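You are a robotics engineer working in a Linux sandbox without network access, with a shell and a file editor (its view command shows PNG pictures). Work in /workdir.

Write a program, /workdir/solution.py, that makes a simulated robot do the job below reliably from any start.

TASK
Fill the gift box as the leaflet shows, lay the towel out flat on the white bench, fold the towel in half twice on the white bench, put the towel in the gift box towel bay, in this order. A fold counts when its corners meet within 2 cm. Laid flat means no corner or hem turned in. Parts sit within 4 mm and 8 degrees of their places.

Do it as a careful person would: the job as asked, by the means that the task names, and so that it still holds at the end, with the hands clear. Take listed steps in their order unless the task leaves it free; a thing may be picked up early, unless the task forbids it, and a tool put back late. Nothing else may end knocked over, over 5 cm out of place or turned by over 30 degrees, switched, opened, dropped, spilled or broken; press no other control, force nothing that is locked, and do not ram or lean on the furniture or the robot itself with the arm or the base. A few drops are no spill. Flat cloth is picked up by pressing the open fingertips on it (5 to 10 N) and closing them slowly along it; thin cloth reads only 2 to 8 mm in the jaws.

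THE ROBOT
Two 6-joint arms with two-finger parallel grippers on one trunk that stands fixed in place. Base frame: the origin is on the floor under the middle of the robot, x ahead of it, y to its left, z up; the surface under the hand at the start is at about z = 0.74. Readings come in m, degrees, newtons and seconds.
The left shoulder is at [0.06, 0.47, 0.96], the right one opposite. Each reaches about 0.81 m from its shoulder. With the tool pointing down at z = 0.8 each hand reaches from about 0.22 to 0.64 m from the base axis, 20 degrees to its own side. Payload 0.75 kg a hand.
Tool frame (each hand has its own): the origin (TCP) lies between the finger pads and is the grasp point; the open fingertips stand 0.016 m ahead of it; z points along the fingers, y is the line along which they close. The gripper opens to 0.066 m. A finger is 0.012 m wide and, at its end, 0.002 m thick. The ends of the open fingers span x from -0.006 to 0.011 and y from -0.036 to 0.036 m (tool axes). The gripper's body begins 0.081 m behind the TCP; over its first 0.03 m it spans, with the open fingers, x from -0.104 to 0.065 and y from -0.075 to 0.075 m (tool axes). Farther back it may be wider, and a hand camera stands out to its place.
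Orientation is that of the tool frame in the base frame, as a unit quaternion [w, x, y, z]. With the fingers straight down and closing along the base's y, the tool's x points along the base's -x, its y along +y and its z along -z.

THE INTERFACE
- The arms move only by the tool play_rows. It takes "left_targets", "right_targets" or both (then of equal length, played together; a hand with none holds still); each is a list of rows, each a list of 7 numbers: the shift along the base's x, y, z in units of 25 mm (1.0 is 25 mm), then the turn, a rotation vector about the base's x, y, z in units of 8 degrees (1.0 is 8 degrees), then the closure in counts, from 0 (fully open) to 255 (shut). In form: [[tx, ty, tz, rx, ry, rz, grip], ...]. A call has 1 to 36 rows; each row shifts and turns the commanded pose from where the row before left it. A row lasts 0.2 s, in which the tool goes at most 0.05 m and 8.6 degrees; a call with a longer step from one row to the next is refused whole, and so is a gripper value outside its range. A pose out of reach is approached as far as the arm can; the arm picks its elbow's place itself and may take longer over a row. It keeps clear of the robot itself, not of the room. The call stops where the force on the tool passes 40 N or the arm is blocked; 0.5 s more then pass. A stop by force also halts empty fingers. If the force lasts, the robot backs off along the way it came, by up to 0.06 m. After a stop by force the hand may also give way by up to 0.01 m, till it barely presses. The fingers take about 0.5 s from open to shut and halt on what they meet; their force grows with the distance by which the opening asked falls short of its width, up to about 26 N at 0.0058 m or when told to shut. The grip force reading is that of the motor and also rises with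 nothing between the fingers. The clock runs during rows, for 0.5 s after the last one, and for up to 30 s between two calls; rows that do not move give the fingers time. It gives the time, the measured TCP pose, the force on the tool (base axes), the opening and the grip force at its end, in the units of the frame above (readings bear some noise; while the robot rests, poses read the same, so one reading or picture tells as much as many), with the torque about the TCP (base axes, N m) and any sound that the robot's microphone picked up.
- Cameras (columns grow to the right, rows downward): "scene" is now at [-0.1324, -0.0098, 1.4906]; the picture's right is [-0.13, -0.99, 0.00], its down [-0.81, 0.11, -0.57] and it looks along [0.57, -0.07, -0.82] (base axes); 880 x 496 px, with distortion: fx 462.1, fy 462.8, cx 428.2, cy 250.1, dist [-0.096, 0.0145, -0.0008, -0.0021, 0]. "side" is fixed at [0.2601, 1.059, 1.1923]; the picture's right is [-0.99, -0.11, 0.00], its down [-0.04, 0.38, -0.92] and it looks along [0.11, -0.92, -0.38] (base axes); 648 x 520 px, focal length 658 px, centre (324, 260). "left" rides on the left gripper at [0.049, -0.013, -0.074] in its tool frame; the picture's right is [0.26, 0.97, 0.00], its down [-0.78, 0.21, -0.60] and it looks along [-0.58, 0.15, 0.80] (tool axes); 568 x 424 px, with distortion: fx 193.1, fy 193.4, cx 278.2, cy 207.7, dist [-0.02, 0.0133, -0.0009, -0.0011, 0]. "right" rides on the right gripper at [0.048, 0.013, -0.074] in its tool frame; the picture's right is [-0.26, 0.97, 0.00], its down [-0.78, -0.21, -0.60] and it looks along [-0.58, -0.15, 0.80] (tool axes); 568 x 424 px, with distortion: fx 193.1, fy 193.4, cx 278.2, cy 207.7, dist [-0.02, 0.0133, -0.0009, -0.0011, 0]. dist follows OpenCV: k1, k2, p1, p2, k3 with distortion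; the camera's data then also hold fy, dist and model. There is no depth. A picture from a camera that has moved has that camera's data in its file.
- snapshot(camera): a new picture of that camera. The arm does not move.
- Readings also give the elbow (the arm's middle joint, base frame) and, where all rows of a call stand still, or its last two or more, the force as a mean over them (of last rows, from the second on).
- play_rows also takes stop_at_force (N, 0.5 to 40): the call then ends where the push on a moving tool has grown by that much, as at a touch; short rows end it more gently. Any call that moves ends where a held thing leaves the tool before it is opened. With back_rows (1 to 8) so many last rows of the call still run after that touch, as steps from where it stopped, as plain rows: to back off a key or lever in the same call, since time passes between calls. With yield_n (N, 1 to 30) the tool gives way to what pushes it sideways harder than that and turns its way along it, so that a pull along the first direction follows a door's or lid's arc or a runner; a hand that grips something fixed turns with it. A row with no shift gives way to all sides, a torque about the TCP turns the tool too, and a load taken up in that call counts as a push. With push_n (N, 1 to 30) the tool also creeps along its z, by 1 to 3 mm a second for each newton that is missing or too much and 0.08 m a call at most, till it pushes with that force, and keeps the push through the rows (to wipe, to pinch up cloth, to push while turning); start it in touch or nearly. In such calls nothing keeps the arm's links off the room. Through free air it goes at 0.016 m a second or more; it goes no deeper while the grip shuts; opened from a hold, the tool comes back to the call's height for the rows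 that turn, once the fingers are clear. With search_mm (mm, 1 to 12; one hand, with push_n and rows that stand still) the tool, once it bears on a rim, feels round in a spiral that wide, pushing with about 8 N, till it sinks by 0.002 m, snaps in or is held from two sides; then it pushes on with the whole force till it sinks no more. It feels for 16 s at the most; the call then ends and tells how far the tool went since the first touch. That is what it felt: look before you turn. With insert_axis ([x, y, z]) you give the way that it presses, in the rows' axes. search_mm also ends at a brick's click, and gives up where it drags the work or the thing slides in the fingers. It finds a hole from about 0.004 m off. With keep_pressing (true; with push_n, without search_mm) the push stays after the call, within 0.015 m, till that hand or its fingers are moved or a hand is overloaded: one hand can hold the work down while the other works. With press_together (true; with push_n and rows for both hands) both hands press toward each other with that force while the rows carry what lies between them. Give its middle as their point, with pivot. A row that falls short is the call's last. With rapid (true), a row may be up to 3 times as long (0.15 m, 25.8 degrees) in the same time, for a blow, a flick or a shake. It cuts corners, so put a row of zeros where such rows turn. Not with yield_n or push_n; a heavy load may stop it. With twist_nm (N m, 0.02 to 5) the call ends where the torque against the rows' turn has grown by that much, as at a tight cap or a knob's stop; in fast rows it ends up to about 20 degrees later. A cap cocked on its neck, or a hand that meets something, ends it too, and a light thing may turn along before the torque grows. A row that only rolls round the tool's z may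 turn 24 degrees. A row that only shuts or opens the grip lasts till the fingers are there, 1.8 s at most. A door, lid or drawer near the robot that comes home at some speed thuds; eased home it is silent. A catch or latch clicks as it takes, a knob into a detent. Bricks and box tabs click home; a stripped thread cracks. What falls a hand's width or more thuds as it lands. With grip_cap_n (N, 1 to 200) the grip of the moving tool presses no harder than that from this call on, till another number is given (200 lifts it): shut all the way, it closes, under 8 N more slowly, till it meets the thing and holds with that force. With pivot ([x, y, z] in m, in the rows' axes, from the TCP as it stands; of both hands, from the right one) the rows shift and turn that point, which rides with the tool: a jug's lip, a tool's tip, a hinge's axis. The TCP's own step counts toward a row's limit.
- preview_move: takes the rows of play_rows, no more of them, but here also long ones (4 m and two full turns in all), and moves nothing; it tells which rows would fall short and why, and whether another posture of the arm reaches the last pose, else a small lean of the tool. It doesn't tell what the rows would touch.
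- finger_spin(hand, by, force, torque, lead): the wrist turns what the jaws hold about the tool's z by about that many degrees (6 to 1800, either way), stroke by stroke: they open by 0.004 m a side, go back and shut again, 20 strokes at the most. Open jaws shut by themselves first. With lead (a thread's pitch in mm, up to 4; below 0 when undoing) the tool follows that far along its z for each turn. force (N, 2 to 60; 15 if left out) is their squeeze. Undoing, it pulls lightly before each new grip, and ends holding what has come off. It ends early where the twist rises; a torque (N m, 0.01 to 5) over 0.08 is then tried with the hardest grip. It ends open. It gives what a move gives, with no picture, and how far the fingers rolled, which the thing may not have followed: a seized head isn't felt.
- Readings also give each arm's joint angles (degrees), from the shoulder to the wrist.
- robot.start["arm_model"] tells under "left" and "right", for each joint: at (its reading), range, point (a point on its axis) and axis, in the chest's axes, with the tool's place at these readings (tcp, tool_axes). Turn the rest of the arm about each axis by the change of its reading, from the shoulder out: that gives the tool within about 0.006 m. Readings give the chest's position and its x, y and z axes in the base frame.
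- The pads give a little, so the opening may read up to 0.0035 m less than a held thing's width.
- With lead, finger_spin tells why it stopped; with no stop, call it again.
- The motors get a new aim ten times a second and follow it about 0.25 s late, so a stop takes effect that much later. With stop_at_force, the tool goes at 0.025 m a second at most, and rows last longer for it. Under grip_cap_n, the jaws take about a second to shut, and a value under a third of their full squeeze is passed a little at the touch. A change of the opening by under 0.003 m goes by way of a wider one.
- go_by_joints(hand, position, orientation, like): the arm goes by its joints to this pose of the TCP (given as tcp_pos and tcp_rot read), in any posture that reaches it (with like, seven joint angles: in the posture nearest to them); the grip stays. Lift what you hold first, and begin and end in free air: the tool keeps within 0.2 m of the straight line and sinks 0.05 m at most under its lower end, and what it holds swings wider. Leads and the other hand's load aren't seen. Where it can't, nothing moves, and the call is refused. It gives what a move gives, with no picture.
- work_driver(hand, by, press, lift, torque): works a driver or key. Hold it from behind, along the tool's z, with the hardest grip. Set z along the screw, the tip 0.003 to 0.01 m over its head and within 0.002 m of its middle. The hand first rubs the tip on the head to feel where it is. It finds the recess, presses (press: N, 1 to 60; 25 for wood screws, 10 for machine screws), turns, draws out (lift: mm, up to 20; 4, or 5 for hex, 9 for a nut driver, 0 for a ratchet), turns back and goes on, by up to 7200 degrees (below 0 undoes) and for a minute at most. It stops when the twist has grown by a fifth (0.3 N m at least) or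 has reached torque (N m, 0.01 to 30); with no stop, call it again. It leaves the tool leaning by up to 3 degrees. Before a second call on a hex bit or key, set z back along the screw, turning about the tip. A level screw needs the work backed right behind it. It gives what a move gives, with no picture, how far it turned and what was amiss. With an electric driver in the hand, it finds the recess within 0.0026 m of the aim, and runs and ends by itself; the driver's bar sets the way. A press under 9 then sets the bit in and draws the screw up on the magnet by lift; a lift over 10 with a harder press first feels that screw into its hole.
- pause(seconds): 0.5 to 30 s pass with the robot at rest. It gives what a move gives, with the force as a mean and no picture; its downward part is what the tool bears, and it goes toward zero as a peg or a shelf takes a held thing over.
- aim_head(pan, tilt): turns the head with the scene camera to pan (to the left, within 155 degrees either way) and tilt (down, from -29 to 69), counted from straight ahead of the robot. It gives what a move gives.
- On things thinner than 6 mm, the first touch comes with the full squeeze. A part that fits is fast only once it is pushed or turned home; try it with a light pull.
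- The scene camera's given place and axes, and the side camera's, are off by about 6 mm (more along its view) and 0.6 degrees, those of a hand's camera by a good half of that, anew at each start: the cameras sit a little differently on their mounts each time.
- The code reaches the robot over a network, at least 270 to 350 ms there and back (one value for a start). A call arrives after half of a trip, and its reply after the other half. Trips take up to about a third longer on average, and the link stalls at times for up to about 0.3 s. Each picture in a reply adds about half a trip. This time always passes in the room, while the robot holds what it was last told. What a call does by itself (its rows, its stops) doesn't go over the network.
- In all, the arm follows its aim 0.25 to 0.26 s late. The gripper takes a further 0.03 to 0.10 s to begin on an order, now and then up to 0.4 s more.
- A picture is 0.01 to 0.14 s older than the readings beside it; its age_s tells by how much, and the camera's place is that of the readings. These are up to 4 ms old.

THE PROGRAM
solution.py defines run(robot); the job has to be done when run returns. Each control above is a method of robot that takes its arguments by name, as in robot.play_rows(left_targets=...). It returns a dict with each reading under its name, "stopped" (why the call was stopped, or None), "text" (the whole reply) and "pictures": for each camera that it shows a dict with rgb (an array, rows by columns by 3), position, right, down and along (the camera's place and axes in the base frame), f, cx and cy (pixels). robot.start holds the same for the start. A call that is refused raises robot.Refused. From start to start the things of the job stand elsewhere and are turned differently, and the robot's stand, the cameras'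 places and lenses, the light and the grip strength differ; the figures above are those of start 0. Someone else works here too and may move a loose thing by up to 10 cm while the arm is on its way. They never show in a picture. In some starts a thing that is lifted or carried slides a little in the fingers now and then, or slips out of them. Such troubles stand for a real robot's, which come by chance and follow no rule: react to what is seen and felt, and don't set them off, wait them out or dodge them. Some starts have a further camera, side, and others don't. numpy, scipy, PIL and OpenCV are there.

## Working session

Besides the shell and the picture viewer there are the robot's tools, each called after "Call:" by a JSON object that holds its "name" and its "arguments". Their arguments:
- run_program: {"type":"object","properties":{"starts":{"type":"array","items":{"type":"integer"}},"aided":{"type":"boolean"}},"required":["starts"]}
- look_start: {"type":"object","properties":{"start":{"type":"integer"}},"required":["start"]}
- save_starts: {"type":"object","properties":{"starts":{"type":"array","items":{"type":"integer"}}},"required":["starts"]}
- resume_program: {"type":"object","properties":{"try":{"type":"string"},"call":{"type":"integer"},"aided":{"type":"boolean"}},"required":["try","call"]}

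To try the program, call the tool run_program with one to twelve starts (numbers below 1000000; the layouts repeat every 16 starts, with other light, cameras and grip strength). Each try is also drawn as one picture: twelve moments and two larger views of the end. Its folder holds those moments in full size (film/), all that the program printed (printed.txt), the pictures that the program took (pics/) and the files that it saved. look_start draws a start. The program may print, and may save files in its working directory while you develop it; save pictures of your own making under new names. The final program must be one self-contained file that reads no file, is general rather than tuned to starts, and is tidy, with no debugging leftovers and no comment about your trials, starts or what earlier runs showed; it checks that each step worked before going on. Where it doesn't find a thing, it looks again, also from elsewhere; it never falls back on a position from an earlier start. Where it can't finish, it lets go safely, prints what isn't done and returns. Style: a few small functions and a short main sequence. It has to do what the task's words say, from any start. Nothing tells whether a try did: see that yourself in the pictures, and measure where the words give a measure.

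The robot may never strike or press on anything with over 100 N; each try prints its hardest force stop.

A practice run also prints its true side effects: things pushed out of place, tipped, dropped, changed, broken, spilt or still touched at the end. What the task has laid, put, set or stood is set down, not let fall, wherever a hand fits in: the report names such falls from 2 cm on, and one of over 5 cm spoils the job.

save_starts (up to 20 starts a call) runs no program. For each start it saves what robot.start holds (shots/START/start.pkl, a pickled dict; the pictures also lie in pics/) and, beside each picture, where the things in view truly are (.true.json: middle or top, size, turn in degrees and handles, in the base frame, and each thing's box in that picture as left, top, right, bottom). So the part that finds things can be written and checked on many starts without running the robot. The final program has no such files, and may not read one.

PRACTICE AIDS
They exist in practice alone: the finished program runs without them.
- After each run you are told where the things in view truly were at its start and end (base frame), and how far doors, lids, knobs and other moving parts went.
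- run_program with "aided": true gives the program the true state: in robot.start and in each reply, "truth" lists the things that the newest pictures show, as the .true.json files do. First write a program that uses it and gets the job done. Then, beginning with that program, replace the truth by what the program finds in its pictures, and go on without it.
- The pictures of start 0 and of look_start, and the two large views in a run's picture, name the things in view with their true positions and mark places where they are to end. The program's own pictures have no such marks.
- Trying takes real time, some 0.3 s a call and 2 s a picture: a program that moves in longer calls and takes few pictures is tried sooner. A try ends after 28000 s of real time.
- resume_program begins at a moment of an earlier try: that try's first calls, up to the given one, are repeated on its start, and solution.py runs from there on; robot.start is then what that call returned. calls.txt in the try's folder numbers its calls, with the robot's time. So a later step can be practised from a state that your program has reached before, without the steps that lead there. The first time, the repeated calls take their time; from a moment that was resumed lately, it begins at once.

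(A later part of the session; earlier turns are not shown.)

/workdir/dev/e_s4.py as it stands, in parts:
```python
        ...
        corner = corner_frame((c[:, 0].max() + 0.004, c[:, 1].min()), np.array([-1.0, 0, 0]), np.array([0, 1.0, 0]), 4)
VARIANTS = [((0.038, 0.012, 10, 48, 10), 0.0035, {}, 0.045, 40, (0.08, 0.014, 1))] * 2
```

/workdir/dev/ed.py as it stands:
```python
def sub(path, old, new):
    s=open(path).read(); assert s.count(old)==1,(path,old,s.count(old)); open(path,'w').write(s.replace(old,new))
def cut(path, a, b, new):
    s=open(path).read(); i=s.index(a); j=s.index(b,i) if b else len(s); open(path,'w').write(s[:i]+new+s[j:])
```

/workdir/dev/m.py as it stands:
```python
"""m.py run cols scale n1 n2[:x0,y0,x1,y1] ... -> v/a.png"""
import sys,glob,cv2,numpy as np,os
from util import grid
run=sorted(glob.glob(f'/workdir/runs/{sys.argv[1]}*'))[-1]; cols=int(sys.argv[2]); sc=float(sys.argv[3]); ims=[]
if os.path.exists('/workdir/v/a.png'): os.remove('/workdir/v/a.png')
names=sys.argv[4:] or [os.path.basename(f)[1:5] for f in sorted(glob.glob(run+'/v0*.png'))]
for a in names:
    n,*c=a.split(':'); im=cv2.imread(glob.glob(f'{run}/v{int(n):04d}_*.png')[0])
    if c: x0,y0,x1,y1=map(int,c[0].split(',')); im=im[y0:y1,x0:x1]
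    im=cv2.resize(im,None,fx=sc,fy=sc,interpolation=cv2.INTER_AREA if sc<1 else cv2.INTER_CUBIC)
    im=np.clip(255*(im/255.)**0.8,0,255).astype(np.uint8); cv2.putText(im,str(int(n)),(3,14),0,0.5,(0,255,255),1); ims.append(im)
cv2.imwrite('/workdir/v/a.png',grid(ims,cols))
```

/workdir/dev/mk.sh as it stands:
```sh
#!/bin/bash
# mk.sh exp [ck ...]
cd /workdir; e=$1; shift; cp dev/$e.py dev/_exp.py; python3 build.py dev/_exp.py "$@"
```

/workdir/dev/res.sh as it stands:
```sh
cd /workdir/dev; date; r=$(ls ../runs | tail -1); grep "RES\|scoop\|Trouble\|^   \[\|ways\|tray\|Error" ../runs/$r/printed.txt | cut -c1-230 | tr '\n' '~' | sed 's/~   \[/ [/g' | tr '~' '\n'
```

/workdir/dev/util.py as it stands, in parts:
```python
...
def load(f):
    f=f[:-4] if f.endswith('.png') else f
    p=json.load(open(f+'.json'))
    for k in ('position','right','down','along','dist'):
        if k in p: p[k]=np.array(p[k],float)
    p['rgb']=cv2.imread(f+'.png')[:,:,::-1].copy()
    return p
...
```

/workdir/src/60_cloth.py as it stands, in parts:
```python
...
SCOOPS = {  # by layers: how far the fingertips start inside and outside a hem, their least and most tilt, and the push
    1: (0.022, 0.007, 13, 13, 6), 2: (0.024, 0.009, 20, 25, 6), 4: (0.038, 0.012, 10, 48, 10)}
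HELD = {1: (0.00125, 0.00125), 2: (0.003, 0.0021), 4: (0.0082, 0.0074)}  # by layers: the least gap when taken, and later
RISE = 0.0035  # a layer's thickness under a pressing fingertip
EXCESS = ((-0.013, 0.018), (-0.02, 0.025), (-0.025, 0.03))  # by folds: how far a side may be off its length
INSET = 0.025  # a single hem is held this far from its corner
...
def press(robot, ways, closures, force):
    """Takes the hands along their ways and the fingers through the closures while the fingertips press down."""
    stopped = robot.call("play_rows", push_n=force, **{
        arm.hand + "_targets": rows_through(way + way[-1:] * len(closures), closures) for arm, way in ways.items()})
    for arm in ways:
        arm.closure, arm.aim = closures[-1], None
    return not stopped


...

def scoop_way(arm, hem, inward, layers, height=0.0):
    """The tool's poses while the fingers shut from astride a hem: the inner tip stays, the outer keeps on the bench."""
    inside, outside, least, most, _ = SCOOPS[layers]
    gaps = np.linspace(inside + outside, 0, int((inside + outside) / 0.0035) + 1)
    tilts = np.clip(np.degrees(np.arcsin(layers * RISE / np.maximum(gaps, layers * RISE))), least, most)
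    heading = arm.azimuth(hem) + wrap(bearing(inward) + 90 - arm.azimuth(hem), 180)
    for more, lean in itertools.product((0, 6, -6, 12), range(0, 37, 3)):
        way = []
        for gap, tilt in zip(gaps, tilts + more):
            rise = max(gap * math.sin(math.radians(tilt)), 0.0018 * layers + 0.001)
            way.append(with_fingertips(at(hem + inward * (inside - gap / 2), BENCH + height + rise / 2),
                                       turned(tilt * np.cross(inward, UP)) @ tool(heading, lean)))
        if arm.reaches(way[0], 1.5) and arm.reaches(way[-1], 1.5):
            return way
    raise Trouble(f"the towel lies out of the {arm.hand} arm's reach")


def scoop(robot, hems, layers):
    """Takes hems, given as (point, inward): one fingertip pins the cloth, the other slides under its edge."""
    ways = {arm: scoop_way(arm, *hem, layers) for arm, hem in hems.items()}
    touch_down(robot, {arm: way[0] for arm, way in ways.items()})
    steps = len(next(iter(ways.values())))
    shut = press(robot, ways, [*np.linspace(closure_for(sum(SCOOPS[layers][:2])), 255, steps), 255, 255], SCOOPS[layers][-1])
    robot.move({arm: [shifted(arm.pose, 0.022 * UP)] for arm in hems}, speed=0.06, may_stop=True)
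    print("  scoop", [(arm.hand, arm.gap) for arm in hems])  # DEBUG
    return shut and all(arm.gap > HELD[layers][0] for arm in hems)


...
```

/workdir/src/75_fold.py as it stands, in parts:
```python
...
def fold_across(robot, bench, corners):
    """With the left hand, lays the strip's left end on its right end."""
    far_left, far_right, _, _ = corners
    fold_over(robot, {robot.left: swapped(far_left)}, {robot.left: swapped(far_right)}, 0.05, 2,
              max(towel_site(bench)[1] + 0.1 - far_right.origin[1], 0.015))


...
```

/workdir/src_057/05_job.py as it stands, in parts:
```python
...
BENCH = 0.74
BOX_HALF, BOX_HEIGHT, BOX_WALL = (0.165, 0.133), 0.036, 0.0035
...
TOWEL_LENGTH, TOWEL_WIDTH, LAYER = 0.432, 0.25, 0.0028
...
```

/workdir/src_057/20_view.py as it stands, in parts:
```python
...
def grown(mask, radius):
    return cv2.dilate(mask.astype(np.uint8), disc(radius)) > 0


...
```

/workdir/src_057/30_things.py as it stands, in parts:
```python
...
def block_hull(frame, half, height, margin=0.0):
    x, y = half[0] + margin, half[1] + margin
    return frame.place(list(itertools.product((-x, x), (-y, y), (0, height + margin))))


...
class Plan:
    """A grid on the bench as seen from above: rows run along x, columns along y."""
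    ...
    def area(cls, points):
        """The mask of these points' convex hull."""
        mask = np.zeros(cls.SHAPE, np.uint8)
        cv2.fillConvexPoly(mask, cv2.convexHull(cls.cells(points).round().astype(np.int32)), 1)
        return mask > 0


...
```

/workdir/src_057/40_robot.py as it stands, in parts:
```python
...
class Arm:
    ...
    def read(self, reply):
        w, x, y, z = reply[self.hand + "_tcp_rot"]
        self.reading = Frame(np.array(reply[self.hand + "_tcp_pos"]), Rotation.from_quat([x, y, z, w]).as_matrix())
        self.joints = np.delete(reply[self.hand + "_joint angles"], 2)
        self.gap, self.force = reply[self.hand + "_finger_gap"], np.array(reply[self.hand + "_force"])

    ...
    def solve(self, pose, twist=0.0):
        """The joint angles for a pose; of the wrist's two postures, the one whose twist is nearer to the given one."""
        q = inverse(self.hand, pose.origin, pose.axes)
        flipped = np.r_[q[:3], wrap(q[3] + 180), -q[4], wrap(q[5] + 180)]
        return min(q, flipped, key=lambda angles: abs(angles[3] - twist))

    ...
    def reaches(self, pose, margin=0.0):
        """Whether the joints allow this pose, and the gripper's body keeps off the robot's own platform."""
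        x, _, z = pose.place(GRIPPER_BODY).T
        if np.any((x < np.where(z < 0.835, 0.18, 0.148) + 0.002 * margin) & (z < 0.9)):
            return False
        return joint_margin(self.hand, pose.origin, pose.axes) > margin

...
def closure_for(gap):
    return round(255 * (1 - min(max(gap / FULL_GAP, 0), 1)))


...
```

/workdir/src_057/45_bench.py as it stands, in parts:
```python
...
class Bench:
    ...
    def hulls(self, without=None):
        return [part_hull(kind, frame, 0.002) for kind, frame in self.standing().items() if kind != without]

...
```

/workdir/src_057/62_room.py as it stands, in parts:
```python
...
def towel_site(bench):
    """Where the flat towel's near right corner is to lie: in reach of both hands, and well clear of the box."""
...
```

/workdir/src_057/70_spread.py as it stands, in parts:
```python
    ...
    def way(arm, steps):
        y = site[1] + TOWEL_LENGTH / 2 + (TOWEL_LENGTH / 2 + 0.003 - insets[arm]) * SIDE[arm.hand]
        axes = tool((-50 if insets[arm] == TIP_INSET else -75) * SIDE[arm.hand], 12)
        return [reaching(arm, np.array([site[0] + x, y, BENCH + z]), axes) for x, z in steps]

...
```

```bash
cd /workdir/dev && cat jl.py; python3 - <<'E'
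import pickle, numpy as np, glob
for r in ('055','056','057','058'):
    d=glob.glob(f'../runs/{r}_*')[0]
    log=pickle.load(open(d+'/log.pkl','rb'))
    print(d)
    for n,name,a,o in log[:12]:
        if name=='play_rows': print(' ',n,len(a.get('right_targets',[])),a.get('push_n'),np.round(o['right_tcp_pos'],4),o['right_force'],o['right_moment'],o['right_finger_gap'],np.round(o['right_joint angles'],1), o['stopped'] and o['stopped'][:400])
E
grep -v "^ *$" ../runs/058_start18/printed.txt | cut -c1-200 | head -40
```

```text
import sys,pickle,glob,numpy as np
run=sorted(glob.glob(f'/workdir/runs/{sys.argv[1]}*'))[-1]; a,b=int(sys.argv[2]),int(sys.argv[3])
for n,name,args,o in pickle.load(open(run+'/log.pkl','rb')):
    if a<=n<=b and 'time_s' in o:
        for h in ('left','right'):
            if h+'_targets' in args: print(n,h[0],len(args[h+'_targets']),'P' if 'push_n' in args else ' ',o[h+'_tcp_pos'],[round(v) for v in np.delete(o[h+'_joint angles'],2)],[round(v) for v in o[h+'_force']],o[h+'_finger_gap'],' '.join(l[l.find('row'):][:110] for l in o['text'].split('\n') if 'out of reach' in l and l.startswith(h)), (o['stopped'] or '')[:60])
../runs/055_start18
  377 28 None [0.4214 0.0333 0.7934] [-5.5, -7.0, 2.3] [0.03, -0.06, -0.07] 0.049 [51.3 58.4  0.  47.3 10.8 62.1 46. ] None
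  379 5 None [0.4222 0.0348 0.7637] [-1.1, -3.2, 4.4] [-0.06, 0.05, 0.13] 0.0493 [51.5 60.6  0.  48.8 10.5 57.3 48.8] None
  380 4 8 [0.4221 0.0347 0.7614] [-7.8, -13.4, 13.4] [-0.34, 0.2, -0.06] 0.0501 [51.5 61.2  0.  48.1 10.5 57.7 49.1] None
  381 17 10 [0.4317 0.0606 0.755 ] [-7.1, -12.0, 13.3] [0.13, 0.0, 0.1] 0.0101 [ 47.   57.4   0.   71.   73.4  28.1 -11.2] None
  382 3 None [0.4253 0.0592 0.7604] [9.5, 8.0, -5.4] [0.03, -0.06, 0.0] 0.0095 [47.3 56.   0.  72.  70.1 28.6 -7.6] None
  383 6 None [0.4181 0.057  0.8051] [7.6, 7.2, -6.9] [-0.05, -0.13, -0.01] 0.009 [47.8 49.5  0.  74.6 61.6 30.4  1.9] None
  385 17 None [0.4139 0.1072 1.0201] [2.3, 3.9, -4.9] [0.01, -0.05, -0.01] 0.009 [58.2 47.2  0.  31.7  1.2 63.4 59.8] None
  387 28 None [0.3896 0.0054 0.7857] [0.1, 2.2, 4.3] [-0.13, 0.05, 0.05] 0.009 [49.1 44.8  0.  79.9 31.6 36.4 23.5] None
../runs/056_start18
  377 28 None [0.4224 0.0341 0.7954] [2.6, 3.0, 3.4] [-0.13, 0.05, -0.06] 0.049 [51.3 57.9  0.  47.9 10.8 61.3 46.2] None
  379 5 None [0.4214 0.0353 0.7655] [3.0, 2.2, 3.6] [-0.12, -0.01, 0.12] 0.049 [51.6 60.7  0.  48.2 10.4 58.  48.7] None
  380 4 8 [0.4213 0.0352 0.7613] [-13.9, -21.5, 14.5] [-0.14, -0.04, -0.07] 0.0501 [51.6 61.5  0.  47.5 10.4 58.4 49. ] None
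  381 17 10 [0.4304 0.0618 0.7549] [-6.3, -11.4, 14.2] [0.1, 0.01, 0.2] 0.0109 [ 47.1  57.4   0.   71.   73.8  28.1 -11.4] None
  382 3 None [0.4249 0.0605 0.7614] [9.1, 7.9, -5.0] [0.04, -0.12, -0.09] 0.0095 [47.5 55.9  0.  71.7 69.  28.5 -6.3] None
  383 6 None [0.4184 0.0589 0.806 ] [9.8, 9.7, -7.2] [-0.04, -0.11, -0.02] 0.0092 [47.8 49.7  0.  74.1 61.5 30.6  2.4] None
  385 17 None [0.4135 0.1079 1.0208] [-1.7, -3.4, -5.6] [0.02, 0.03, -0.03] 0.0092 [58.4 47.2  0.  31.6  0.7 63.4 60.3] None
  387 30 None [0.4308 0.0398 0.7887] [1.3, 3.2, 4.4] [-0.07, 0.06, 0.07] 0.009 [48.3 54.4  0.  60.  26.2 45.3 29.9] None
../runs/057_start18
  377 28 None [0.4394 0.033  0.7949] [-14.0, -16.9, 2.3] [-0.07, 0.13, -0.04] 0.049 [49.9 61.6  0.  40.6 10.8 65.5 45.3] None
  379 5 None [0.4349 0.0348 0.7652] [0.4, -0.3, 4.1] [-0.1, 0.06, -0.09] 0.0493 [50.8 62.2  0.  45.4  9.7 58.5 51.5] None
  380 4 8 [0.4352 0.0349 0.7616] [-8.0, -12.1, 13.6] [-0.37, 0.17, -0.12] 0.0496 [50.8 62.5  0.  45.4  9.8 57.9 51.4] None
  381 17 10 [0.4359 0.0394 0.7637] [-5.6, -5.9, 0.0] [0.12, -0.06, -0.07] 0.0431 [50.2 60.3  0.  50.5 13.8 51.8 47.9] stopped in row 5 (right hand): the force on the tool passed its limit at 40 N (the readings are from after the stop); the commanded pose is now the measured one
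  382 3 None [0.4354 0.038  0.782 ] [-2.8, -3.3, -4.6] [0.06, -0.02, 0.07] 0.0084 [50.2 58.7  0.  49.9 13.1 54.7 48.9] None
  383 16 None [0.4386 0.0751 1.0253] [-6.1, -10.8, -1.9] [0.02, -0.1, 0.12] 0.0081 [55.1 53.3  0.  16.6  0.5 78.2 60.2] None
  385 32 None [0.4403 0.0307 0.7664] [2.1, 2.4, 3.7] [-0.01, 0.1, 0.02] 0.007 [44.6 54.7  0.  68.9 49.9 36.   5.9] None
  387 3 None [0.4384 0.0276 0.761 ] [-7.5, -6.8, 4.0] [0.04, -0.07, 0.0] 0.0241 [44.5 54.9  0.  69.4 49.7 35.9  5.5] None
../runs/058_start18
  377 28 None [0.4392 0.0331 0.7944] [-14.0, -17.1, 2.2] [-0.05, 0.14, 0.0] 0.049 [49.9 61.7  0.  40.5 10.7 65.5 45.5] None
  379 5 None [0.4338 0.0348 0.7647] [-2.8, -4.7, 4.1] [-0.05, 0.08, 0.05] 0.0493 [50.8 62.2  0.  45.4  9.8 58.6 51.3] None
  380 4 8 [0.4342 0.0353 0.7615] [-5.2, -10.1, 12.8] [-0.37, 0.23, -0.02] 0.0501 [50.8 63.2  0.  44.   9.7 59.4 51.6] None
  381 17 10 [0.4356 0.039  0.7617] [-6.6, -8.2, 1.0] [0.1, -0.09, 0.07] 0.0412 [50.5 61.8  0.  47.5 12.1 54.9 50. ] stopped in row 4 (right hand): the force on the tool passed its limit at 40 N (the readings are from after the stop); the commanded pose is now the measured one
  382 3 None [0.4356 0.041  0.7835] [8.9, 10.7, -5.3] [0.0, 0.06, 0.1] 0.0084 [50.6 60.   0.  46.7 11.9 57.2 50.5] None
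  383 3 None [0.4355 0.0407 0.7688] [1.8, 1.7, 5.7] [-0.1, 0.05, -0.03] 0.0076 [50.6 61.3  0.  47.1 12.1 55.5 49.6] None
  384 3 None [0.4351 0.0391 0.766 ] [-0.1, 1.2, 3.8] [-0.03, 0.14, 0.01] 0.0238 [50.5 61.5  0.  47.1 12.1 55.7 49.6] None
  385 11 None [ 0.4257 -0.0103  0.852 ] [-0.4, 0.1, -6.4] [0.07, -0.06, 0.06] 0.0238 [48.  43.5  0.  65.  12.6 56.8 46.7] None
  386 6 None [0.4299 0.0343 0.7925] [2.0, 0.9, 3.7] [-0.11, 0.03, -0.07] 0.0496 [51.1 58.6  0.  47.1  9.6 60.3 52.6] None
   [376 scene]
  corners [[0.475, 0.25], [0.474, 0.028], [0.329, 0.036], [0.333, 0.247]] [1.0, 0.95, 1.0, 0.99] 0 [ 7. 20. -5. 18.] 0
  truth ([[0.464, 0.034, 0.743], [0.465, 0.03, 0.749], [0.465, 0.023, 0.755], [0.463, 0.039, 0.769]], 0.27)
RES 16.1 [[0, 3], [1, -2], [1, -8], [-1, 8]] z [ 3.  9. 15. 29.]
   [378 right]
  corner right [-8. -4.  0.] 1.0 corner 1 off [ 1. -6. -1.] (z [0.743 0.749 0.755 0.769])
  touch [(np.float64(3.1), np.float64(12.8))]
   [call 381 stopped: stopped in row 4 (right hand): the force on the tool passed its limit at 40 N (the reading ]
  scoop [('right', 0.0084)]
   [387 right]
  corner right [ 5. -6.  0.] 0.97 corner 2 off [ 9.  2. -6.] (z [0.743 0.748 0.754 0.772])
  touch [(np.float64(3.1), np.float64(13.3))]
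  FAR right 0.017 391
  scoop [('right', 0.0081)]
  FAR right 0.02 394
  FAR right 0.016 395
   [396 right]
  corner right [13. 14.  0.] 0.43 corner 2 off [19.  5. -5.] (z [0.743 0.748 0.753 0.775])
Traceback (most recent call last):
  File "solution.py", line 2249, in run
    try: experiment(robot, bench, extra)
  File "solution.py", line 2278, in experiment
    corner = take_hems(robot, {arm: corner}, inset, 4)[arm]
  File "solution.py", line 1634, in take_hems
    corners = {arm: see_corner(robot, arm, corner, 0.03) for arm, corner in corners.items()}
  File "solution.py", line 1620, in see_corner
    raise Trouble("a corner of the towel is not where it was seen")
<run_path>.Trouble: a corner of the towel is not where it was seen
end t=733.8 real=88
```

```bash
cd /workdir && cat src/62_room.py src/70_spread.py; grep -h "STEP\|  corners" runs/04[34]_*/printed.txt | grep -B1 "STEP fold\|STEP stow" | grep -v "^--" | cut -c1-90 | paste - - | cut -c1-130
```

```text
# ---------------------------------------------------------------- making room for the towel

def towel_site(bench):
    """Where the flat towel's near right corner is to lie: in reach of both hands, and well clear of the box."""
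    near, grid = max(0.285, bench.front + 0.025), Plan.grid()
    taken = grown(Plan.area(block_hull(bench.box, BOX_HALF, 0)), 16)
    for hull in bench.hulls():
        taken |= grown(Plan.area(hull), 32)
    beside = taken & (grid[..., 0] > near - 0.02) & (grid[..., 0] < near + TOWEL_WIDTH + 0.01)
    return np.array([near, grid[beside][:, 1].max(initial=-0.06), BENCH])


def heap_grips(robot, bench):
    """Arms and poses with which to take hold of an outer part of the towel, off any rim; the best first."""
    grid, heights = Plan.grid(), bench.heights(towel=False)
    rims = cv2.morphologyEx(heights, cv2.MORPH_GRADIENT, disc(1)) > 0.01
    off_rim, obstacles = np.minimum(depth_in(~rims), 0.03), Obstacles(heights * (heights > TRAY_HEIGHT))
    middle, options = grid[bench.towel].mean(0), []
    for arm, turn in itertools.product(robot.arms.values(), range(-60, 61, 15)):
        heading = arm.azimuth(middle) + turn
        across = np.round(0.025 / Plan.CELL * rot("z", heading)[:2, 1]).astype(int)
        clear, cloth = (np.minimum.reduce([np.roll(plan, side * across, (0, 1)) for side in (-1, 0, 1)])
                        for plan in (off_rim, np.minimum(depth_in(bench.towel), 0.016)))
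        worth = (1.5 * cloth + clear + 0.1 * np.linalg.norm(grid - middle, axis=2) - ~bench.towel
                 - 0.3 * np.maximum(np.linalg.norm(grid - shoulder(arm.hand)[:2], axis=2), 0.55))
        for xy, best in itertools.islice(peaks(worth, 16), 4):
            lean = least_lean(arm, [(xy, heading)])
            pose = None if lean is None else fingertips_at(xy, heading, lean, BENCH + 0.008)
            if pose and best > -0.9 and obstacles.room(pose.place(gripper_points(arm.hand, 0.06))):
                options.append((best - abs(turn) / 20000, arm, pose))
    return [option[1:] for option in sorted(options, key=lambda option: -option[0])]


def take_heap(robot, bench):
    """Grips the towel anywhere and lifts it a little; returns the arm that holds it."""
    missed = []
    for _ in range(5):
        survey(robot, bench)
        grips = heap_grips(robot, bench) if bench.towel.any() else []
        grips = [grip for grip in grips if all(length(grip[1].origin - place) > 0.03 for place in missed)]
        if not grips:
            break
        arm, pose = grips[0]
        robot.travel(arm, shifted(pose, 0.07 * UP), BENCH + 0.15, settle=1, gap=0.06)
        view = robot.look(arm.hand)
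        spot = pose.place([PAD_MIDDLE, 0, FINGERTIP]) + 0.012 * ring(12)
        if view.sample(towel_evidence(view), view.project(spot)).sum() < 0:
            continue
        pinch(robot, arm, pose, 0.008)
        robot.move({arm: [reaching(arm, fingertips(arm) + 0.12 * UP, pose.axes)]}, speed=0.1)
        print("  heap", arm.hand, pose.origin, arm.gap)  # DEBUG
        if holds_cloth(arm):
            return arm
        missed.append(pose.origin)
    raise Trouble("the towel could not be taken hold of")


def put_down(robot, bench, arm):
    """Lowers the towel that this hand holds onto the free part of the bench, and lets go."""
    spot = towel_site(bench) + [0.11, 0.12, 0]
    way = [reaching(arm, at(spot, BENCH + z), tool(arm.azimuth(spot))) for z in (0.36, 0.2, 0.04)]
    robot.swing({arm: way[0]}, BENCH + 0.34, speed=0.14)
    robot.move({arm: way[1:]}, speed=0.14, may_stop=True)
    robot.grip([arm], FULL_GAP)


def tray_grip(tray):
    return fingertips_at(tray.place([0.003 - TRAY_HALF[0], 0, 0]), tray.heading - 90, 0, BENCH + 0.008)


def slide_tray(robot, bench, goal, tolerance):
    """Takes the tray by its near rim and slides it to the goal."""
    arm = robot.left
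    for _ in range(3):
        if length(bench.tray.origin - goal.origin) < tolerance and abs(wrap(bench.tray.heading - goal.heading, 180)) < 10:
            return
        grip = tray_grip(bench.tray)
        robot.travel(arm, reaching(arm, at(grip.origin, BENCH + 0.07), grip.axes), BENCH + 0.12, settle=1, gap=0.04)
        seen = find_tray(robot.look(arm.hand))
        print("  tray", seen and (seen.origin - bench.tray.origin, seen.heading - bench.tray.heading))  # DEBUG
        if seen and length(seen.origin - bench.tray.origin) < 0.04:
            robot.move({arm: [shifted(tray_grip(seen), 0.03 * UP), tray_grip(seen)]}, speed=0.06)
            robot.grip([arm], 0.0, rows=3)
            print("  tray gap", arm.gap)  # DEBUG
            robot.move({arm: [shifted(tray_grip(goal), 0.001 * UP)]}, speed=0.08, turn_rate=15)
            robot.grip([arm], 0.03)
            robot.move({arm: [reaching(arm, fingertips(arm) + 0.05 * UP, arm.pose.axes)]}, speed=0.1)
        survey(robot, bench)
    raise Trouble("the tray could not be slid to its place")


def tray_siding(robot, bench):
    """A place for the tray behind the part of the bench that the towel needs."""
    left_edge = Plan.grid()[bench.area & (np.abs(Plan.grid()[..., 0] - bench.front - 0.4) < 0.05)][:, 1].max()
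    y = min(left_edge - 0.125, shoulder("left")[1])
    places = [level_frame((bench.front + depth + TRAY_HALF[0], y)) for depth in np.arange(0.405, 0.3, -0.005)]
    return next((place for place in places if robot.left.reaches(shifted(tray_grip(place), 0.03 * UP), 1.0)), places[-1])


def make_room(robot, bench):
    """Takes the towel off its tray, and slides the tray to the back of the bench."""
    for _ in range(4):
        survey(robot, bench)
        if bench.tray is None:
            return
        if not (bench.towel & grown(bench.tray_area(), 6)).any():
            bench.tray_home = bench.tray_home or bench.tray
            return slide_tray(robot, bench, tray_siding(robot, bench), 0.04)
        put_down(robot, bench, take_heap(robot, bench))
    raise Trouble("the towel could not be taken off the tray")


# ---------------------------------------------------------------- laying the towel out

TIP_INSET = 0.008  # a corner that is held by its tip is held this far in, along either hem


def lay_diagonal(robot, site):
    """Stretches the towel between its two held corners and trails it down, the other two toward the robot."""
    diagonal = math.hypot(TOWEL_LENGTH, TOWEL_WIDTH)
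    middle = site[1] + diagonal / 2 - 0.015
    robot.move({arm: [pointing(arm, (0.36, 0.08 + 0.14 * SIDE[arm.hand], 1.16), 50)] for arm in robot.arms.values()},
               speed=0.14)
    for steps in ((0.0, 0.3),), ((-0.02, 0.225), (0.175, 0.045), (0.195, 0.012)):
        robot.move({arm: [reaching(arm, np.array([site[0] + x, middle + (diagonal / 2 - 0.007) * SIDE[arm.hand], BENCH + z]),
                                   tool(-58 * SIDE[arm.hand], 20)) for x, z in steps] for arm in robot.arms.values()},
                   speed=0.13, settle=2)
        check_hold(robot.arms.values())


def hem_line(view, ear):
    """How plainly the long hem of this ear runs on over the other layer, as a dark line."""
    shade = np.log(np.maximum(view.colours[..., 1], 0.02))
    along, across = np.arange(0.17, 0.29, 0.002), np.arange(-0.05, 0.05, 0.001)
    points = ear.place(np.stack(np.meshgrid(along, across, [0.002], indexing="ij"), -1)[:, :, 0])
    strip, cloth = view.sample(shade, view.project(points)), view.sample(towel_evidence(view), view.project(points))
    groove = np.minimum(np.roll(strip, 5, 1), np.roll(strip, -5, 1)) - strip
    groove = np.clip(groove, -0.1, 0.1) * (np.minimum(np.roll(cloth, 9, 1), np.roll(cloth, -9, 1)) > 0.5)
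    rows = np.arange(len(along))
    return max(groove[rows, np.linspace(first, first + drift, len(rows)).round().astype(int)].mean()
               for first in range(28, 73) for drift in range(-22, 23))


def upper_ear(robot):
    """Of the two free corners of the diagonally laid towel, the one of the upper layer, with the arm on its side."""
    view, ears = robot.look("scene"), []
    cloth = blobs(opened(Plan.of(view, towel_evidence(view), BENCH + LAYER) > 0, 2))
    places = Plan.places(pixels_of(cloth[0])) if cloth else np.zeros((0, 2))
    for arm, other in itertools.permutations(robot.arms.values()):
        own, opposite = fingertips(arm)[:2], fingertips(other)[:2]
        side = places[(places[:, 1] - (own[1] + opposite[1]) / 2) * SIDE[arm.hand] > 0.04]
        if len(side):
            tip = side[np.argmin(side[:, 0])]
            ear, fill = fit_corner(view, corner_frame(tip, opposite - tip, own - tip), 0.025)
            ears.append((hem_line(view, ear), fill, arm, ear))
            print("  ear", arm.hand, ear.origin, round(ear.heading), round(float(fill), 2), round(float(ears[-1][0]), 3), robot.controls.near(ear.origin))  # DEBUG
    whole = [ear for ear in ears if ear[1] > 0.7]
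    if whole and (max(ear[0] for ear in whole) > 0.02 or len(whole) == 1 and max(ear[0] for ear in ears) < 0.02):
        return max(whole, key=lambda ear: ear[0])[2:]
    return None


def lay_by_hem(robot, site, insets):
    """Lifts the towel by the long hem that both hands hold, and trails it down toward the robot."""
    def way(arm, steps):
        y = site[1] + TOWEL_LENGTH / 2 + (TOWEL_LENGTH / 2 + 0.003 - insets[arm]) * SIDE[arm.hand]
        axes = tool((-50 if insets[arm] == TIP_INSET else -75) * SIDE[arm.hand], 12)
        return [reaching(arm, np.array([site[0] + x, y, BENCH + z]), axes) for x, z in steps]

    for steps in ((0.15, 0.32), (0.33, 0.32)), ((0.315, 0.265), (0.235, 0.225), (0.16, 0.16), (0.04, 0.045), (0.018, 0.014)):
        robot.move({arm: way(arm, steps) for arm in insets}, speed=0.13, settle=3)
        check_hold(insets)
    let_go(robot, dict.fromkeys(insets, np.array([-1.0, 0, 0])), 0.04)


def spread_towel(robot, bench, _):
    make_room(robot, bench)
    site = towel_site(bench)
    checkpoint(robot, bench, "room")  # DEBUG
    take_diagonal(robot, take_heap(robot, bench))
    checkpoint(robot, bench, "diag")  # DEBUG
    for _ in range(3):
        lay_diagonal(robot, site)
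        checkpoint(robot, bench, "crown")  # DEBUG
        if found := upper_ear(robot):
            break
    else:
        raise Trouble("the towel's upper corner is not to be seen")
    arm, ear = found
    let_go(robot, {arm: np.array([0, SIDE[arm.hand], 0])}, 0.04)
    take_hems(robot, {arm: ear}, INSET, 1)
    lay_by_hem(robot, site, {other: INSET if other is arm else TIP_INSET for other in robot.arms.values()})


  corners [[0.533, 0.381], [0.542, -0.061], [0.282, -0.057], [0.275, 0.374]] [1.0, 1.0, 1.	STEP fold_lengthwise
  corners [[0.434, 0.374], [0.445, -0.07], [0.307, -0.064], [0.309, 0.372]] [0.99, 1.0, 1.	STEP fold_across
  corners [[0.54, 0.379], [0.551, -0.062], [0.292, -0.06], [0.284, 0.372]] [1.0, 1.0, 1.0,	STEP fold_lengthwise
  corners [[0.444, 0.373], [0.467, -0.061], [0.332, -0.07], [0.314, 0.372]] [1.0, 1.0, 1.0	STEP fold_across
  corners [[0.48, 0.224], [0.476, -0.002], [0.329, 0.012], [0.337, 0.221]] [1.0, 0.85, 1.0	STEP stow_towel
  corners [[0.525, 0.385], [0.557, -0.056], [0.299, -0.063], [0.273, 0.368]] [1.0, 1.0, 1.	STEP fold_lengthwise
  corners [[0.412, 0.376], [0.447, -0.069], [0.312, -0.07], [0.283, 0.363]] [1.0, 1.0, 1.0	STEP fold_across
  corners [[0.532, 0.381], [0.555, -0.059], [0.298, -0.066], [0.274, 0.367]] [1.0, 1.0, 1.	STEP fold_lengthwise
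  corners [[0.449, 0.364], [0.468, -0.075], [0.335, -0.077], [0.317, 0.36]] [1.0, 1.0, 1.0	STEP fold_across
  corners [[0.475, 0.25], [0.474, 0.028], [0.329, 0.036], [0.333, 0.247]] [1.0, 0.96, 1.0,	STEP stow_towel
  corners [[0.544, 0.379], [0.543, -0.062], [0.288, -0.055], [0.292, 0.376]] [1.0, 1.0, 1.	STEP fold_lengthwise
  corners [[0.444, 0.372], [0.454, -0.066], [0.324, -0.06], [0.321, 0.374]] [1.0, 1.0, 1.0	STEP fold_across
  corners [[0.542, 0.43], [0.548, -0.013], [0.291, -0.015], [0.289, 0.419]] [1.0, 1.0, 1.0	STEP fold_lengthwise
  corners [[0.459, 0.404], [0.484, -0.039], [0.351, -0.041], [0.329, 0.402]] [1.0, 1.0, 1.	STEP fold_across
  corners [[0.469, 0.304], [0.487, 0.083], [0.339, 0.079], [0.326, 0.29]] [1.0, 0.86, 1.0,	STEP stow_towel
  corners [[0.543, 0.422], [0.547, -0.017], [0.294, -0.023], [0.284, 0.418]] [1.0, 1.0, 1.	STEP fold_lengthwise
```

```bash
cd /workdir && sed -n '/^SIDE\|^LIMITS\|^RANGE/,$p' src/10_geometry.py | head -60; cat dev/layouts.py | head -30
```

```text
SIDE = {"left": 1.0, "right": -1.0}
UPPER_ARM, UPPER_ARM_BEND, FOREARM, WRIST_TO_TCP = 0.30594, 11.31, 0.3, 0.2
JOINT_RANGE = np.array([[-170, 170], [-95, 67.5], [14, 168], [-160, 160], [-98, 120], [-168, 168]])
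FLANGE = np.array([[0, 0, 1.0], [0, 1, 0], [-1, 0, 0]])
UP = np.array([0, 0, 1.0])


def rot(axis, degrees):
    c, s = math.cos(math.radians(degrees)), math.sin(math.radians(degrees))
    if axis == "x":
        return np.array([[1, 0, 0], [0, c, -s], [0, s, c]])
    if axis == "y":
        return np.array([[c, 0, s], [0, 1, 0], [-s, 0, c]])
    return np.array([[c, -s, 0], [s, c, 0], [0, 0, 1]])


def turned(rotvec_degrees):
    return cv2.Rodrigues(np.radians(np.asarray(rotvec_degrees, float)))[0]


def turn_between(a, b):
    """The rotation vector, in degrees and base axes, that takes orientation a to b."""
    return np.degrees(Rotation.from_matrix(b @ a.T).as_rotvec())


def unit(v):
    return v / np.maximum(np.linalg.norm(v, axis=-1, keepdims=True), 1e-12)


def length(v):
    return float(np.linalg.norm(v))


def bearing(v):
    return math.degrees(math.atan2(v[1], v[0]))


def wrap(degrees, period=360):
    return (degrees + period / 2) % period - period / 2


def at(xy, z):
    return np.array([xy[0], xy[1], z], float)


def tool(heading, lean=0.0, roll=0.0):
    """Fingers down, leaning toward `heading`; with no roll they close level and across it."""
    return rot("z", heading) @ rot("y", -lean) @ np.diag([-1.0, 1, -1]) @ rot("z", roll)


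def shoulder(hand):
    return np.array([0.06, 0.47 * SIDE[hand], 0.96])


def forward(hand, q):
    """The tool's position and orientation at the six joint angles q."""
    mirror = -SIDE[hand]
    waist = rot("z", mirror * q[0])
    elbow = shoulder(hand) + UPPER_ARM * (waist @ rot("y", q[1] + UPPER_ARM_BEND))[:, 2]
    forearm = waist @ rot("y", q[1] + q[2] - 90)
import json,numpy as np,glob
for i in range(16):
    T={}
    for f in glob.glob(f'/workdir/shots/{i}/pics/*.true.json')+glob.glob(f'/workdir/runs/003_start{i}/pics/*.true.json'):
        T.update({t['name']:t for t in json.load(open(f))['things']})
    b=T['gift box']; a=np.radians(b['yaw']); R=np.array([[np.cos(a),-np.sin(a)],[np.sin(a),np.cos(a)]])
    cs=np.array(b['centre'][:2])+np.array([[1,1],[1,-1],[-1,-1],[-1,1]])*[.165,.133]@R.T
    cs=cs[np.argsort(-cs[:,1])[:2]]
    w=T.get('white bench',{}); top=w.get('top') or w.get('centre')
    bay=np.array(b['centre'][:2])+R@[-.07,0]; tr=T.get('towel tray',{})
    print(i,'front',round(top[0]-0.345,3),'left',round(top[1]+0.595,3),'box',cs.round(2).tolist(),'yaw',b['yaw'],'bay',bay.round(2),'tray',tr.get('centre',[0,0])[:2],tr.get('yaw'))
```

```bash
cd /workdir && python3 dev/layouts.py | cut -c1-150
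```

```text
0 front 0.245 left 0.515 box [[0.6, -0.22], [0.27, -0.26]] yaw -173.0 bay [ 0.52 -0.36] tray [0.476, 0.334] -75.0
1 front 0.245 left 0.515 box [[0.57, -0.21], [0.31, -0.21]] yaw -90.0 bay [ 0.44 -0.3 ] tray [0.537, 0.355] -102.0
2 front 0.195 left 0.565 box [[0.33, -0.21], [0.59, -0.25]] yaw -99.0 bay [ 0.45 -0.32] tray [0, 0] None
3 front 0.245 left 0.615 box [[0.68, -0.21], [0.35, -0.25]] yaw -174.0 bay [ 0.6  -0.35] tray [0.439, 0.439] -112.0
4 front 0.295 left 0.565 box [[0.44, -0.08], [0.75, -0.19]] yaw -20.0 bay [ 0.49 -0.24] tray [0.495, 0.35] -102.0
5 front 0.245 left 0.615 box [[0.6, -0.12], [0.29, -0.23]] yaw 21.0 bay [ 0.43 -0.33] tray [0.507, 0.41] -83.0
6 front 0.245 left 0.715 box [[0.59, -0.12], [0.33, -0.2]] yaw 106.0 bay [ 0.52 -0.39] tray [0.479, 0.483] -96.0
7 front 0.245 left 0.665 box [[0.55, -0.09], [0.28, -0.1]] yaw -89.0 bay [ 0.42 -0.19] tray [0.453, 0.45] -75.0
8 front 0.245 left 0.565 box [[0.36, -0.23], [0.67, -0.33]] yaw -18.0 bay [ 0.4  -0.38] tray [0, 0] None
9 front 0.245 left 0.665 box [[0.43, -0.06], [0.66, -0.19]] yaw -119.0 bay [ 0.5  -0.21] tray [0.423, 0.477] -71.0
10 front 0.195 left 0.465 box [[0.3, -0.26], [0.62, -0.29]] yaw 175.0 bay [ 0.52 -0.41] tray [0.421, 0.268] -78.0
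11 front 0.195 left 0.465 box [[0.31, -0.38], [0.64, -0.4]] yaw 176.0 bay [ 0.54 -0.52] tray [0.411, 0.288] -85.0
12 front 0.245 left 0.515 box [[0.49, -0.23], [0.27, -0.37]] yaw 123.0 bay [ 0.51 -0.49] tray [0.528, 0.32] -107.0
13 front 0.245 left 0.565 box [[0.6, -0.21], [0.29, -0.31]] yaw -161.0 bay [ 0.56 -0.36] tray [0.482, 0.356] -86.0
14 front 0.295 left 0.665 box [[0.42, -0.11], [0.73, -0.21]] yaw -18.0 bay [ 0.46 -0.26] tray [0.502, 0.478] -96.0
15 front 0.295 left 0.665 box [[0.68, -0.1], [0.36, -0.13]] yaw -174.0 bay [ 0.6  -0.24] tray [0, 0] None
```

```bash
cd /workdir && PYTHONPATH=dev python3 - <<'E'
from ed import *
p='src/60_cloth.py'
sub(p,'''        arm.closure, arm.aim = closures[-1], None
    return not stopped
''','''        arm.closure, arm.aim = closure_for(arm.gap) if stopped else closures[-1], None
    return not stopped
''')
sub(p,'''    for more, lean in itertools.product((0, 6, -6, 12), range(0, 37, 3)):
''','''    for margin, more, lean in itertools.product((9 if layers > 2 else 1.5, 1.5), (0, 6, -6, 12), range(0, 37, 3)):
''')
sub(p,'''        if arm.reaches(way[0], 1.5) and arm.reaches(way[-1], 1.5):
''','''        if arm.reaches(way[0], margin) and arm.reaches(way[-1], 1.5):
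            print("  lean", lean, more, arm.solve(way[0]).round(), arm.solve(way[-1]).round()) if layers > 2 else 0  # DEBUG
''')
p='src/62_room.py'
cut(p,'def towel_site(','def heap_grips','''def towel_site(bench, least=-0.06):
    """Where the flat towel's near right corner is to lie: in reach of both hands, and well clear of the box."""
    near, grid = max(0.285, bench.front + 0.025), Plan.grid()
    taken = grown(Plan.area(block_hull(bench.box, BOX_HALF, 0)), 16)
    for hull in bench.hulls():
        taken |= grown(Plan.area(hull), 32)
    beside = taken & (grid[..., 0] > near - 0.02) & (grid[..., 0] < near + TOWEL_WIDTH + 0.01)
    return np.array([near, grid[beside][:, 1].max(initial=least), BENCH])


''')
p='src/75_fold.py'
sub(p,'''              max(towel_site(bench)[1] + 0.1 - far_right.origin[1], 0.015))''','''              max(towel_site(bench, -0.1)[1] + 0.08 - far_right.origin[1], 0.015))''')
E
sed -i 's/ways\\|tray/ways\\|lean\\|tray/' dev/res.sh
dev/mk.sh e_s4 runs/044_start18/ck_done3_375.pkl
```

```text
runs/044_start18/ck_done3_375.pkl resume at call 375
```

Call:
{"name": "resume_program", "arguments": {"try": "044_start18", "call": 375, "aided": true}}

```text
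start 18: the program ran to its end; ended at 743 s after 21 calls; force stops 1, the hardest at 40 N; side effects: gift tray was pushed out of place; picture: runs/059_start18/film.png
truly, at the start (base frame, m): gift box middle [0.437, -0.391, 0.758], turned -99.0 degrees; shampoo bottle middle [0.46, 0.12, 0.781], turned 76.0 degrees; body wash bottle middle [0.548, 0.013, 0.781], turned -71.0 degrees; lotion bottle middle [0.399, 0.131, 0.781], turned -75.0 degrees; bath oil bottle middle [0.292, 0.023, 0.781], turned -162.0 degrees; bath salt jar middle [0.417, 0.033, 0.766], turned -16.0 degrees; hand cream jar middle [0.475, -0.163, 0.763], turned 28.0 degrees; candle tin middle [0.277, -0.073, 0.761], turned -12.0 degrees; towel middle [0.41, 0.329, 0.773], its own corners [[0.281, 0.344, 0.744], [0.42, 0.4, 0.749], [0.536, 0.285, 0.747], [0.436, 0.396, 0.749]], 22% lying open; white bench top [0.54, -0.03, 0.74], turned -90.0 degrees; gift box towel bay top [0.448, -0.322, 0.744], turned -99.0 degrees; towel tray middle [0.49, 0.368, 0.751], turned -113.0 degrees
truly, at the end (base frame, m): gift box middle [0.437, -0.391, 0.758], turned -99.0 degrees; shampoo bottle middle [0.509, -0.535, 0.785], turned -12.0 degrees; body wash bottle middle [0.449, -0.524, 0.785], turned -89.0 degrees; lotion bottle middle [0.387, -0.516, 0.785], turned -63.0 degrees; bath oil bottle middle [0.326, -0.506, 0.785], turned 119.0 degrees; bath salt jar middle [0.512, -0.466, 0.77], turned -145.0 degrees; hand cream jar middle [0.427, -0.453, 0.767], turned 60.0 degrees; candle tin middle [0.343, -0.44, 0.765], turned -31.0 degrees; towel middle [0.405, 0.147, 0.752], its own corners [[0.457, 0.043, 0.743], [0.462, 0.04, 0.749], [0.464, 0.036, 0.755], [0.466, 0.049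, 0.769]], 27% lying open; white bench top [0.54, -0.03, 0.74], turned -90.0 degrees; leaflet middle [0.75, -0.161, 0.873], turned -86.0 degrees
```

```bash
cd /workdir && bash dev/res.sh
```

```text
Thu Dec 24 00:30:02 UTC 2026
   [376 scene]
RES 16.1 [[0, 3], [1, -2], [1, -8], [-1, 8]] z [ 3.  9. 15. 29.]
  lean 3 0 [52. 58. 46.  8. 61. 51.] [47. 52. 73. 65. 30. -2.] [378 right]
  lean 9 0 [54. 58. 54.  1. 49. 60.] [ 50.  54.  78.  84.  17. -18.] [call 381 stopped: stopped in row 10 (right hand): the force on the tool passed its limit at 40 N (the readin ]
  scoop [('right', 0.019)]
  lean 3 0 [52. 58. 48.  7. 60. 55.] [48. 51. 75. 67. 26. -1.] [387 right]
  lean 12 0 [53. 58. 55.  0. 47. 54.] [ 48.  55.  76.  82.  20. -20.]
  scoop [('right', 0.0078)]
  lean 6 0 [52. 58. 48.  6. 58. 49.] [46. 52. 73. 66. 29. -4.] [396 right]
    raise Trouble("a corner of the towel is not where it was seen")
<run_path>.Trouble: a corner of the towel is not where it was seen
```

```bash
cd /workdir/dev && python3 jl.py 059 377 396 | cut -c1-170; grep "corner right\|touch" ../runs/059_start18/printed.txt | cut -c1-150; python3 m.py 059 3 0.8 378 387 396
```

```text
377 r 28   [0.4385, 0.0321, 0.7939] [51, 59, 46, 8, 61, 47] [-2, -3, 3] 0.049  
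379 r 5   [0.4353, 0.0347, 0.7668] [53, 58, 53, 1, 50, 56] [3, 2, 4] 0.0493  
380 r 4 P [0.4353, 0.0346, 0.7625] [53, 59, 52, 1, 51, 56] [-4, -9, 14] 0.0501  
381 r 17 P [0.4421, 0.046, 0.7586] [49, 54, 75, 58, 19, 1] [-2, -1, 0] 0.0162  stopped in row 10 (right hand): the force on the tool passed
382 r 3   [0.4399, 0.0453, 0.7776] [49, 51, 75, 53, 20, 6] [6, 7, -2] 0.019  
383 r 3   [0.4392, 0.0437, 0.7621] [49, 53, 75, 56, 19, 2] [-6, -7, 8] 0.0143  
384 r 3   [0.4397, 0.044, 0.7616] [49, 53, 75, 56, 19, 2] [-7, -8, 7] 0.0244  
385 r 11   [0.432, -0.0056, 0.8488] [45, 36, 89, 52, 24, 4] [8, 7, -7] 0.0244  
386 r 9   [0.4334, 0.0315, 0.7882] [51, 59, 48, 8, 60, 51] [-4, -6, 3] 0.0554  
388 r 4   [0.4403, 0.0304, 0.7647] [53, 58, 56, 1, 47, 51] [3, 3, 4] 0.0504  
389 r 4 P [0.4405, 0.0311, 0.763] [53, 58, 55, 1, 48, 51] [-8, -11, 15] 0.0512  
390 r 17 P [0.4494, 0.055, 0.7563] [47, 56, 73, 80, 20, -21] [-6, -10, 14] 0.0087  
391 r 3   [0.4437, 0.0525, 0.7614] [48, 55, 75, 76, 20, -17] [8, 8, -7] 0.0078  
392 r 3   [0.4471, 0.0563, 0.7569] [48, 56, 73, 79, 20, -20] [-7, -10, 15] 0.0081  
393 r 3   [0.4471, 0.0611, 0.762] [48, 56, 73, 80, 20, -20] [0, -3, 15] 0.0224  
394 r 11   [0.4351, 0.011, 0.8353] [45, 40, 88, 72, 24, -16] [8, 9, -8] 0.0244  
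395 r 9   [0.4333, 0.0263, 0.7808] [51, 58, 50, 7, 57, 46] [-11, -15, 3] 0.0498  
  corner right [-3. -2.  0.] 0.95 corner 1 off [ 6. -4. -1.] (z [0.743 0.749 0.755 0.769])
  touch [(np.float64(3.2), np.float64(14.4))]
  corner right [10.  3.  0.] 0.85 corner 1 off [18. -3. -9.] (z [0.743 0.757 0.764 0.778])
  touch [(np.float64(3.3), np.float64(14.6))]
  corner right [ 2. 14.  0.] 0.44 corner 1 off [20.  3. -1.] (z [0.743 0.749 0.755 0.769])
```

View /workdir/dev/v/a.png

```text
The path /workdir/dev/v/a.png does not exist. Please provide a valid path.
```

```bash
cd /workdir/dev && cat m.py | head -20; ls /workdir/v | head
```

```text
"""m.py run cols scale n1 n2[:x0,y0,x1,y1] ... -> v/a.png"""
import sys,glob,cv2,numpy as np,os
from util import grid
run=sorted(glob.glob(f'/workdir/runs/{sys.argv[1]}*'))[-1]; cols=int(sys.argv[2]); sc=float(sys.argv[3]); ims=[]
if os.path.exists('/workdir/v/a.png'): os.remove('/workdir/v/a.png')
names=sys.argv[4:] or [os.path.basename(f)[1:5] for f in sorted(glob.glob(run+'/v0*.png'))]
for a in names:
    n,*c=a.split(':'); im=cv2.imread(glob.glob(f'{run}/v{int(n):04d}_*.png')[0])
    if c: x0,y0,x1,y1=map(int,c[0].split(',')); im=im[y0:y1,x0:x1]
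    im=cv2.resize(im,None,fx=sc,fy=sc,interpolation=cv2.INTER_AREA if sc<1 else cv2.INTER_CUBIC)
    im=np.clip(255*(im/255.)**0.8,0,255).astype(np.uint8); cv2.putText(im,str(int(n)),(3,14),0,0.5,(0,255,255),1); ims.append(im)
cv2.imwrite('/workdir/v/a.png',grid(ims,cols))
a.png
b.png
sc0.png
sc1.png
```

View /workdir/v/a.png

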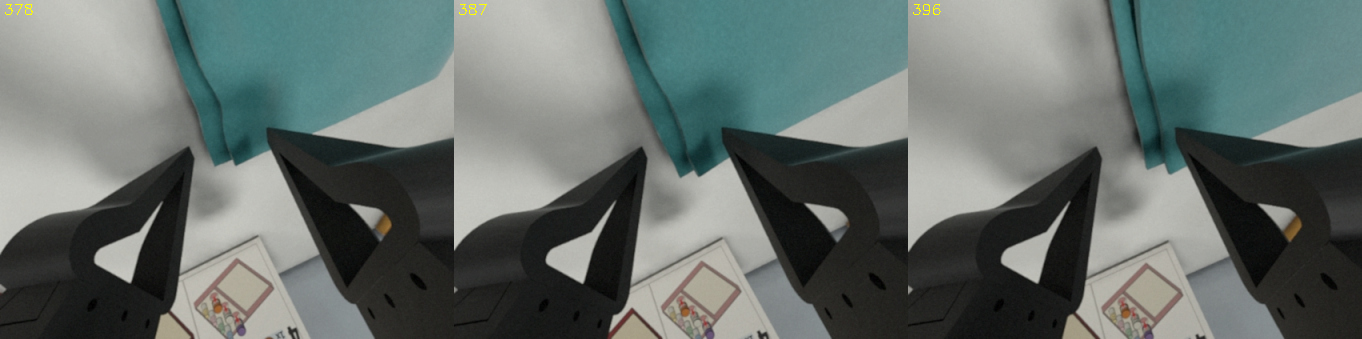

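```bash
cd /workdir && PYTHONPATH=dev python3 - <<'E'
from ed import *
p='src/60_cloth.py'
sub(p,'''    gaps = np.linspace(inside + outside, 0, int((inside + outside) / 0.0035) + 1)
''','''    gaps = np.linspace(inside + outside, 0, len(scoop_closures(layers)) + 1)
''')
sub(p,'''def scoop_way(''','''def scoop_closures(layers):
    """The closure in each row of a scoop; over a thick stack each is kept for two rows, as the tool has far to tilt."""
    span = sum(SCOOPS[layers][:2])
    return np.repeat(np.linspace(closure_for(span), 255, int(span / 0.0035) + 1), 1 + (layers > 2))[1:]


def scoop_way(''')
sub(p,'''    steps = len(next(iter(ways.values())))
    shut = press(robot, ways, [*np.linspace(closure_for(sum(SCOOPS[layers][:2])), 255, steps), 255, 255], SCOOPS[layers][-1])
''','''    shut = press(robot, ways, [*scoop_closures(layers)[:LAG], *scoop_closures(layers), 255, 255], SCOOPS[layers][-1])
''')
sub(p,'''RISE = 0.0035''','''LAG = 1
RISE = 0.0035''')
s=open('dev/e_s4.py').read()
s=s[:s.index('VARIANTS = [')]+'VARIANTS = [((0.038, 0.012, 10, 48, 8), 0.0035, {}, 0.045, 40, (0.08, 0.014, 1))] * 2\n'
open('dev/e_s4.py','w').write(s)
E
python3 - <<'E'
import numpy as np
for span,rep in ((0.029,1),(0.05,2)):
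    c=np.repeat(np.linspace(round(255*(1-span/0.066)),255,int(span/0.0035)+1),rep)[1:]; print(len(c),c.round())
E
git -C /workdir status >/dev/null 2>&1; diff <(sed -n '/^def scoop(/,/^def holds/p' src_057/60_cloth.py) <(sed -n '/^def scoop(/,/^def holds/p' src/60_cloth.py)
```

```text
8 [157. 171. 185. 199. 213. 227. 241. 255.]
29 [ 62.  76.  76.  90.  90. 103. 103. 117. 117. 131. 131. 145. 145. 158.
 158. 172. 172. 186. 186. 200. 200. 214. 214. 227. 227. 241. 241. 255.
 255.]
5,6c5
<     steps = len(next(iter(ways.values())))
<     press(robot, ways, [*np.linspace(closure_for(sum(SCOOPS[layers][:2])), 255, steps), 255, 255], SCOOPS[layers][-1])
---
>     shut = press(robot, ways, [*scoop_closures(layers)[:LAG], *scoop_closures(layers), 255, 255], SCOOPS[layers][-1])
9c8
<     return all(holds_cloth(arm, layers) for arm in hems)
---
>     return shut and all(arm.gap > HELD[layers][0] for arm in hems)
```

```bash
cd /workdir && PYTHONPATH=dev python3 - <<'E'
from ed import *
p='src/60_cloth.py'
sub(p,'len(scoop_closures(layers)) + 1)','len(scoop_closures(layers)))')
sub(p,'1 + (layers > 2))[1:]','1 + (layers > 2))')
sub(p,'*scoop_closures(layers)[:LAG], ','')
sub(p,'LAG = 1\n','')
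E
dev/mk.sh e_s4 runs/044_start18/ck_done3_375.pkl
```

```text
runs/044_start18/ck_done3_375.pkl resume at call 375
```

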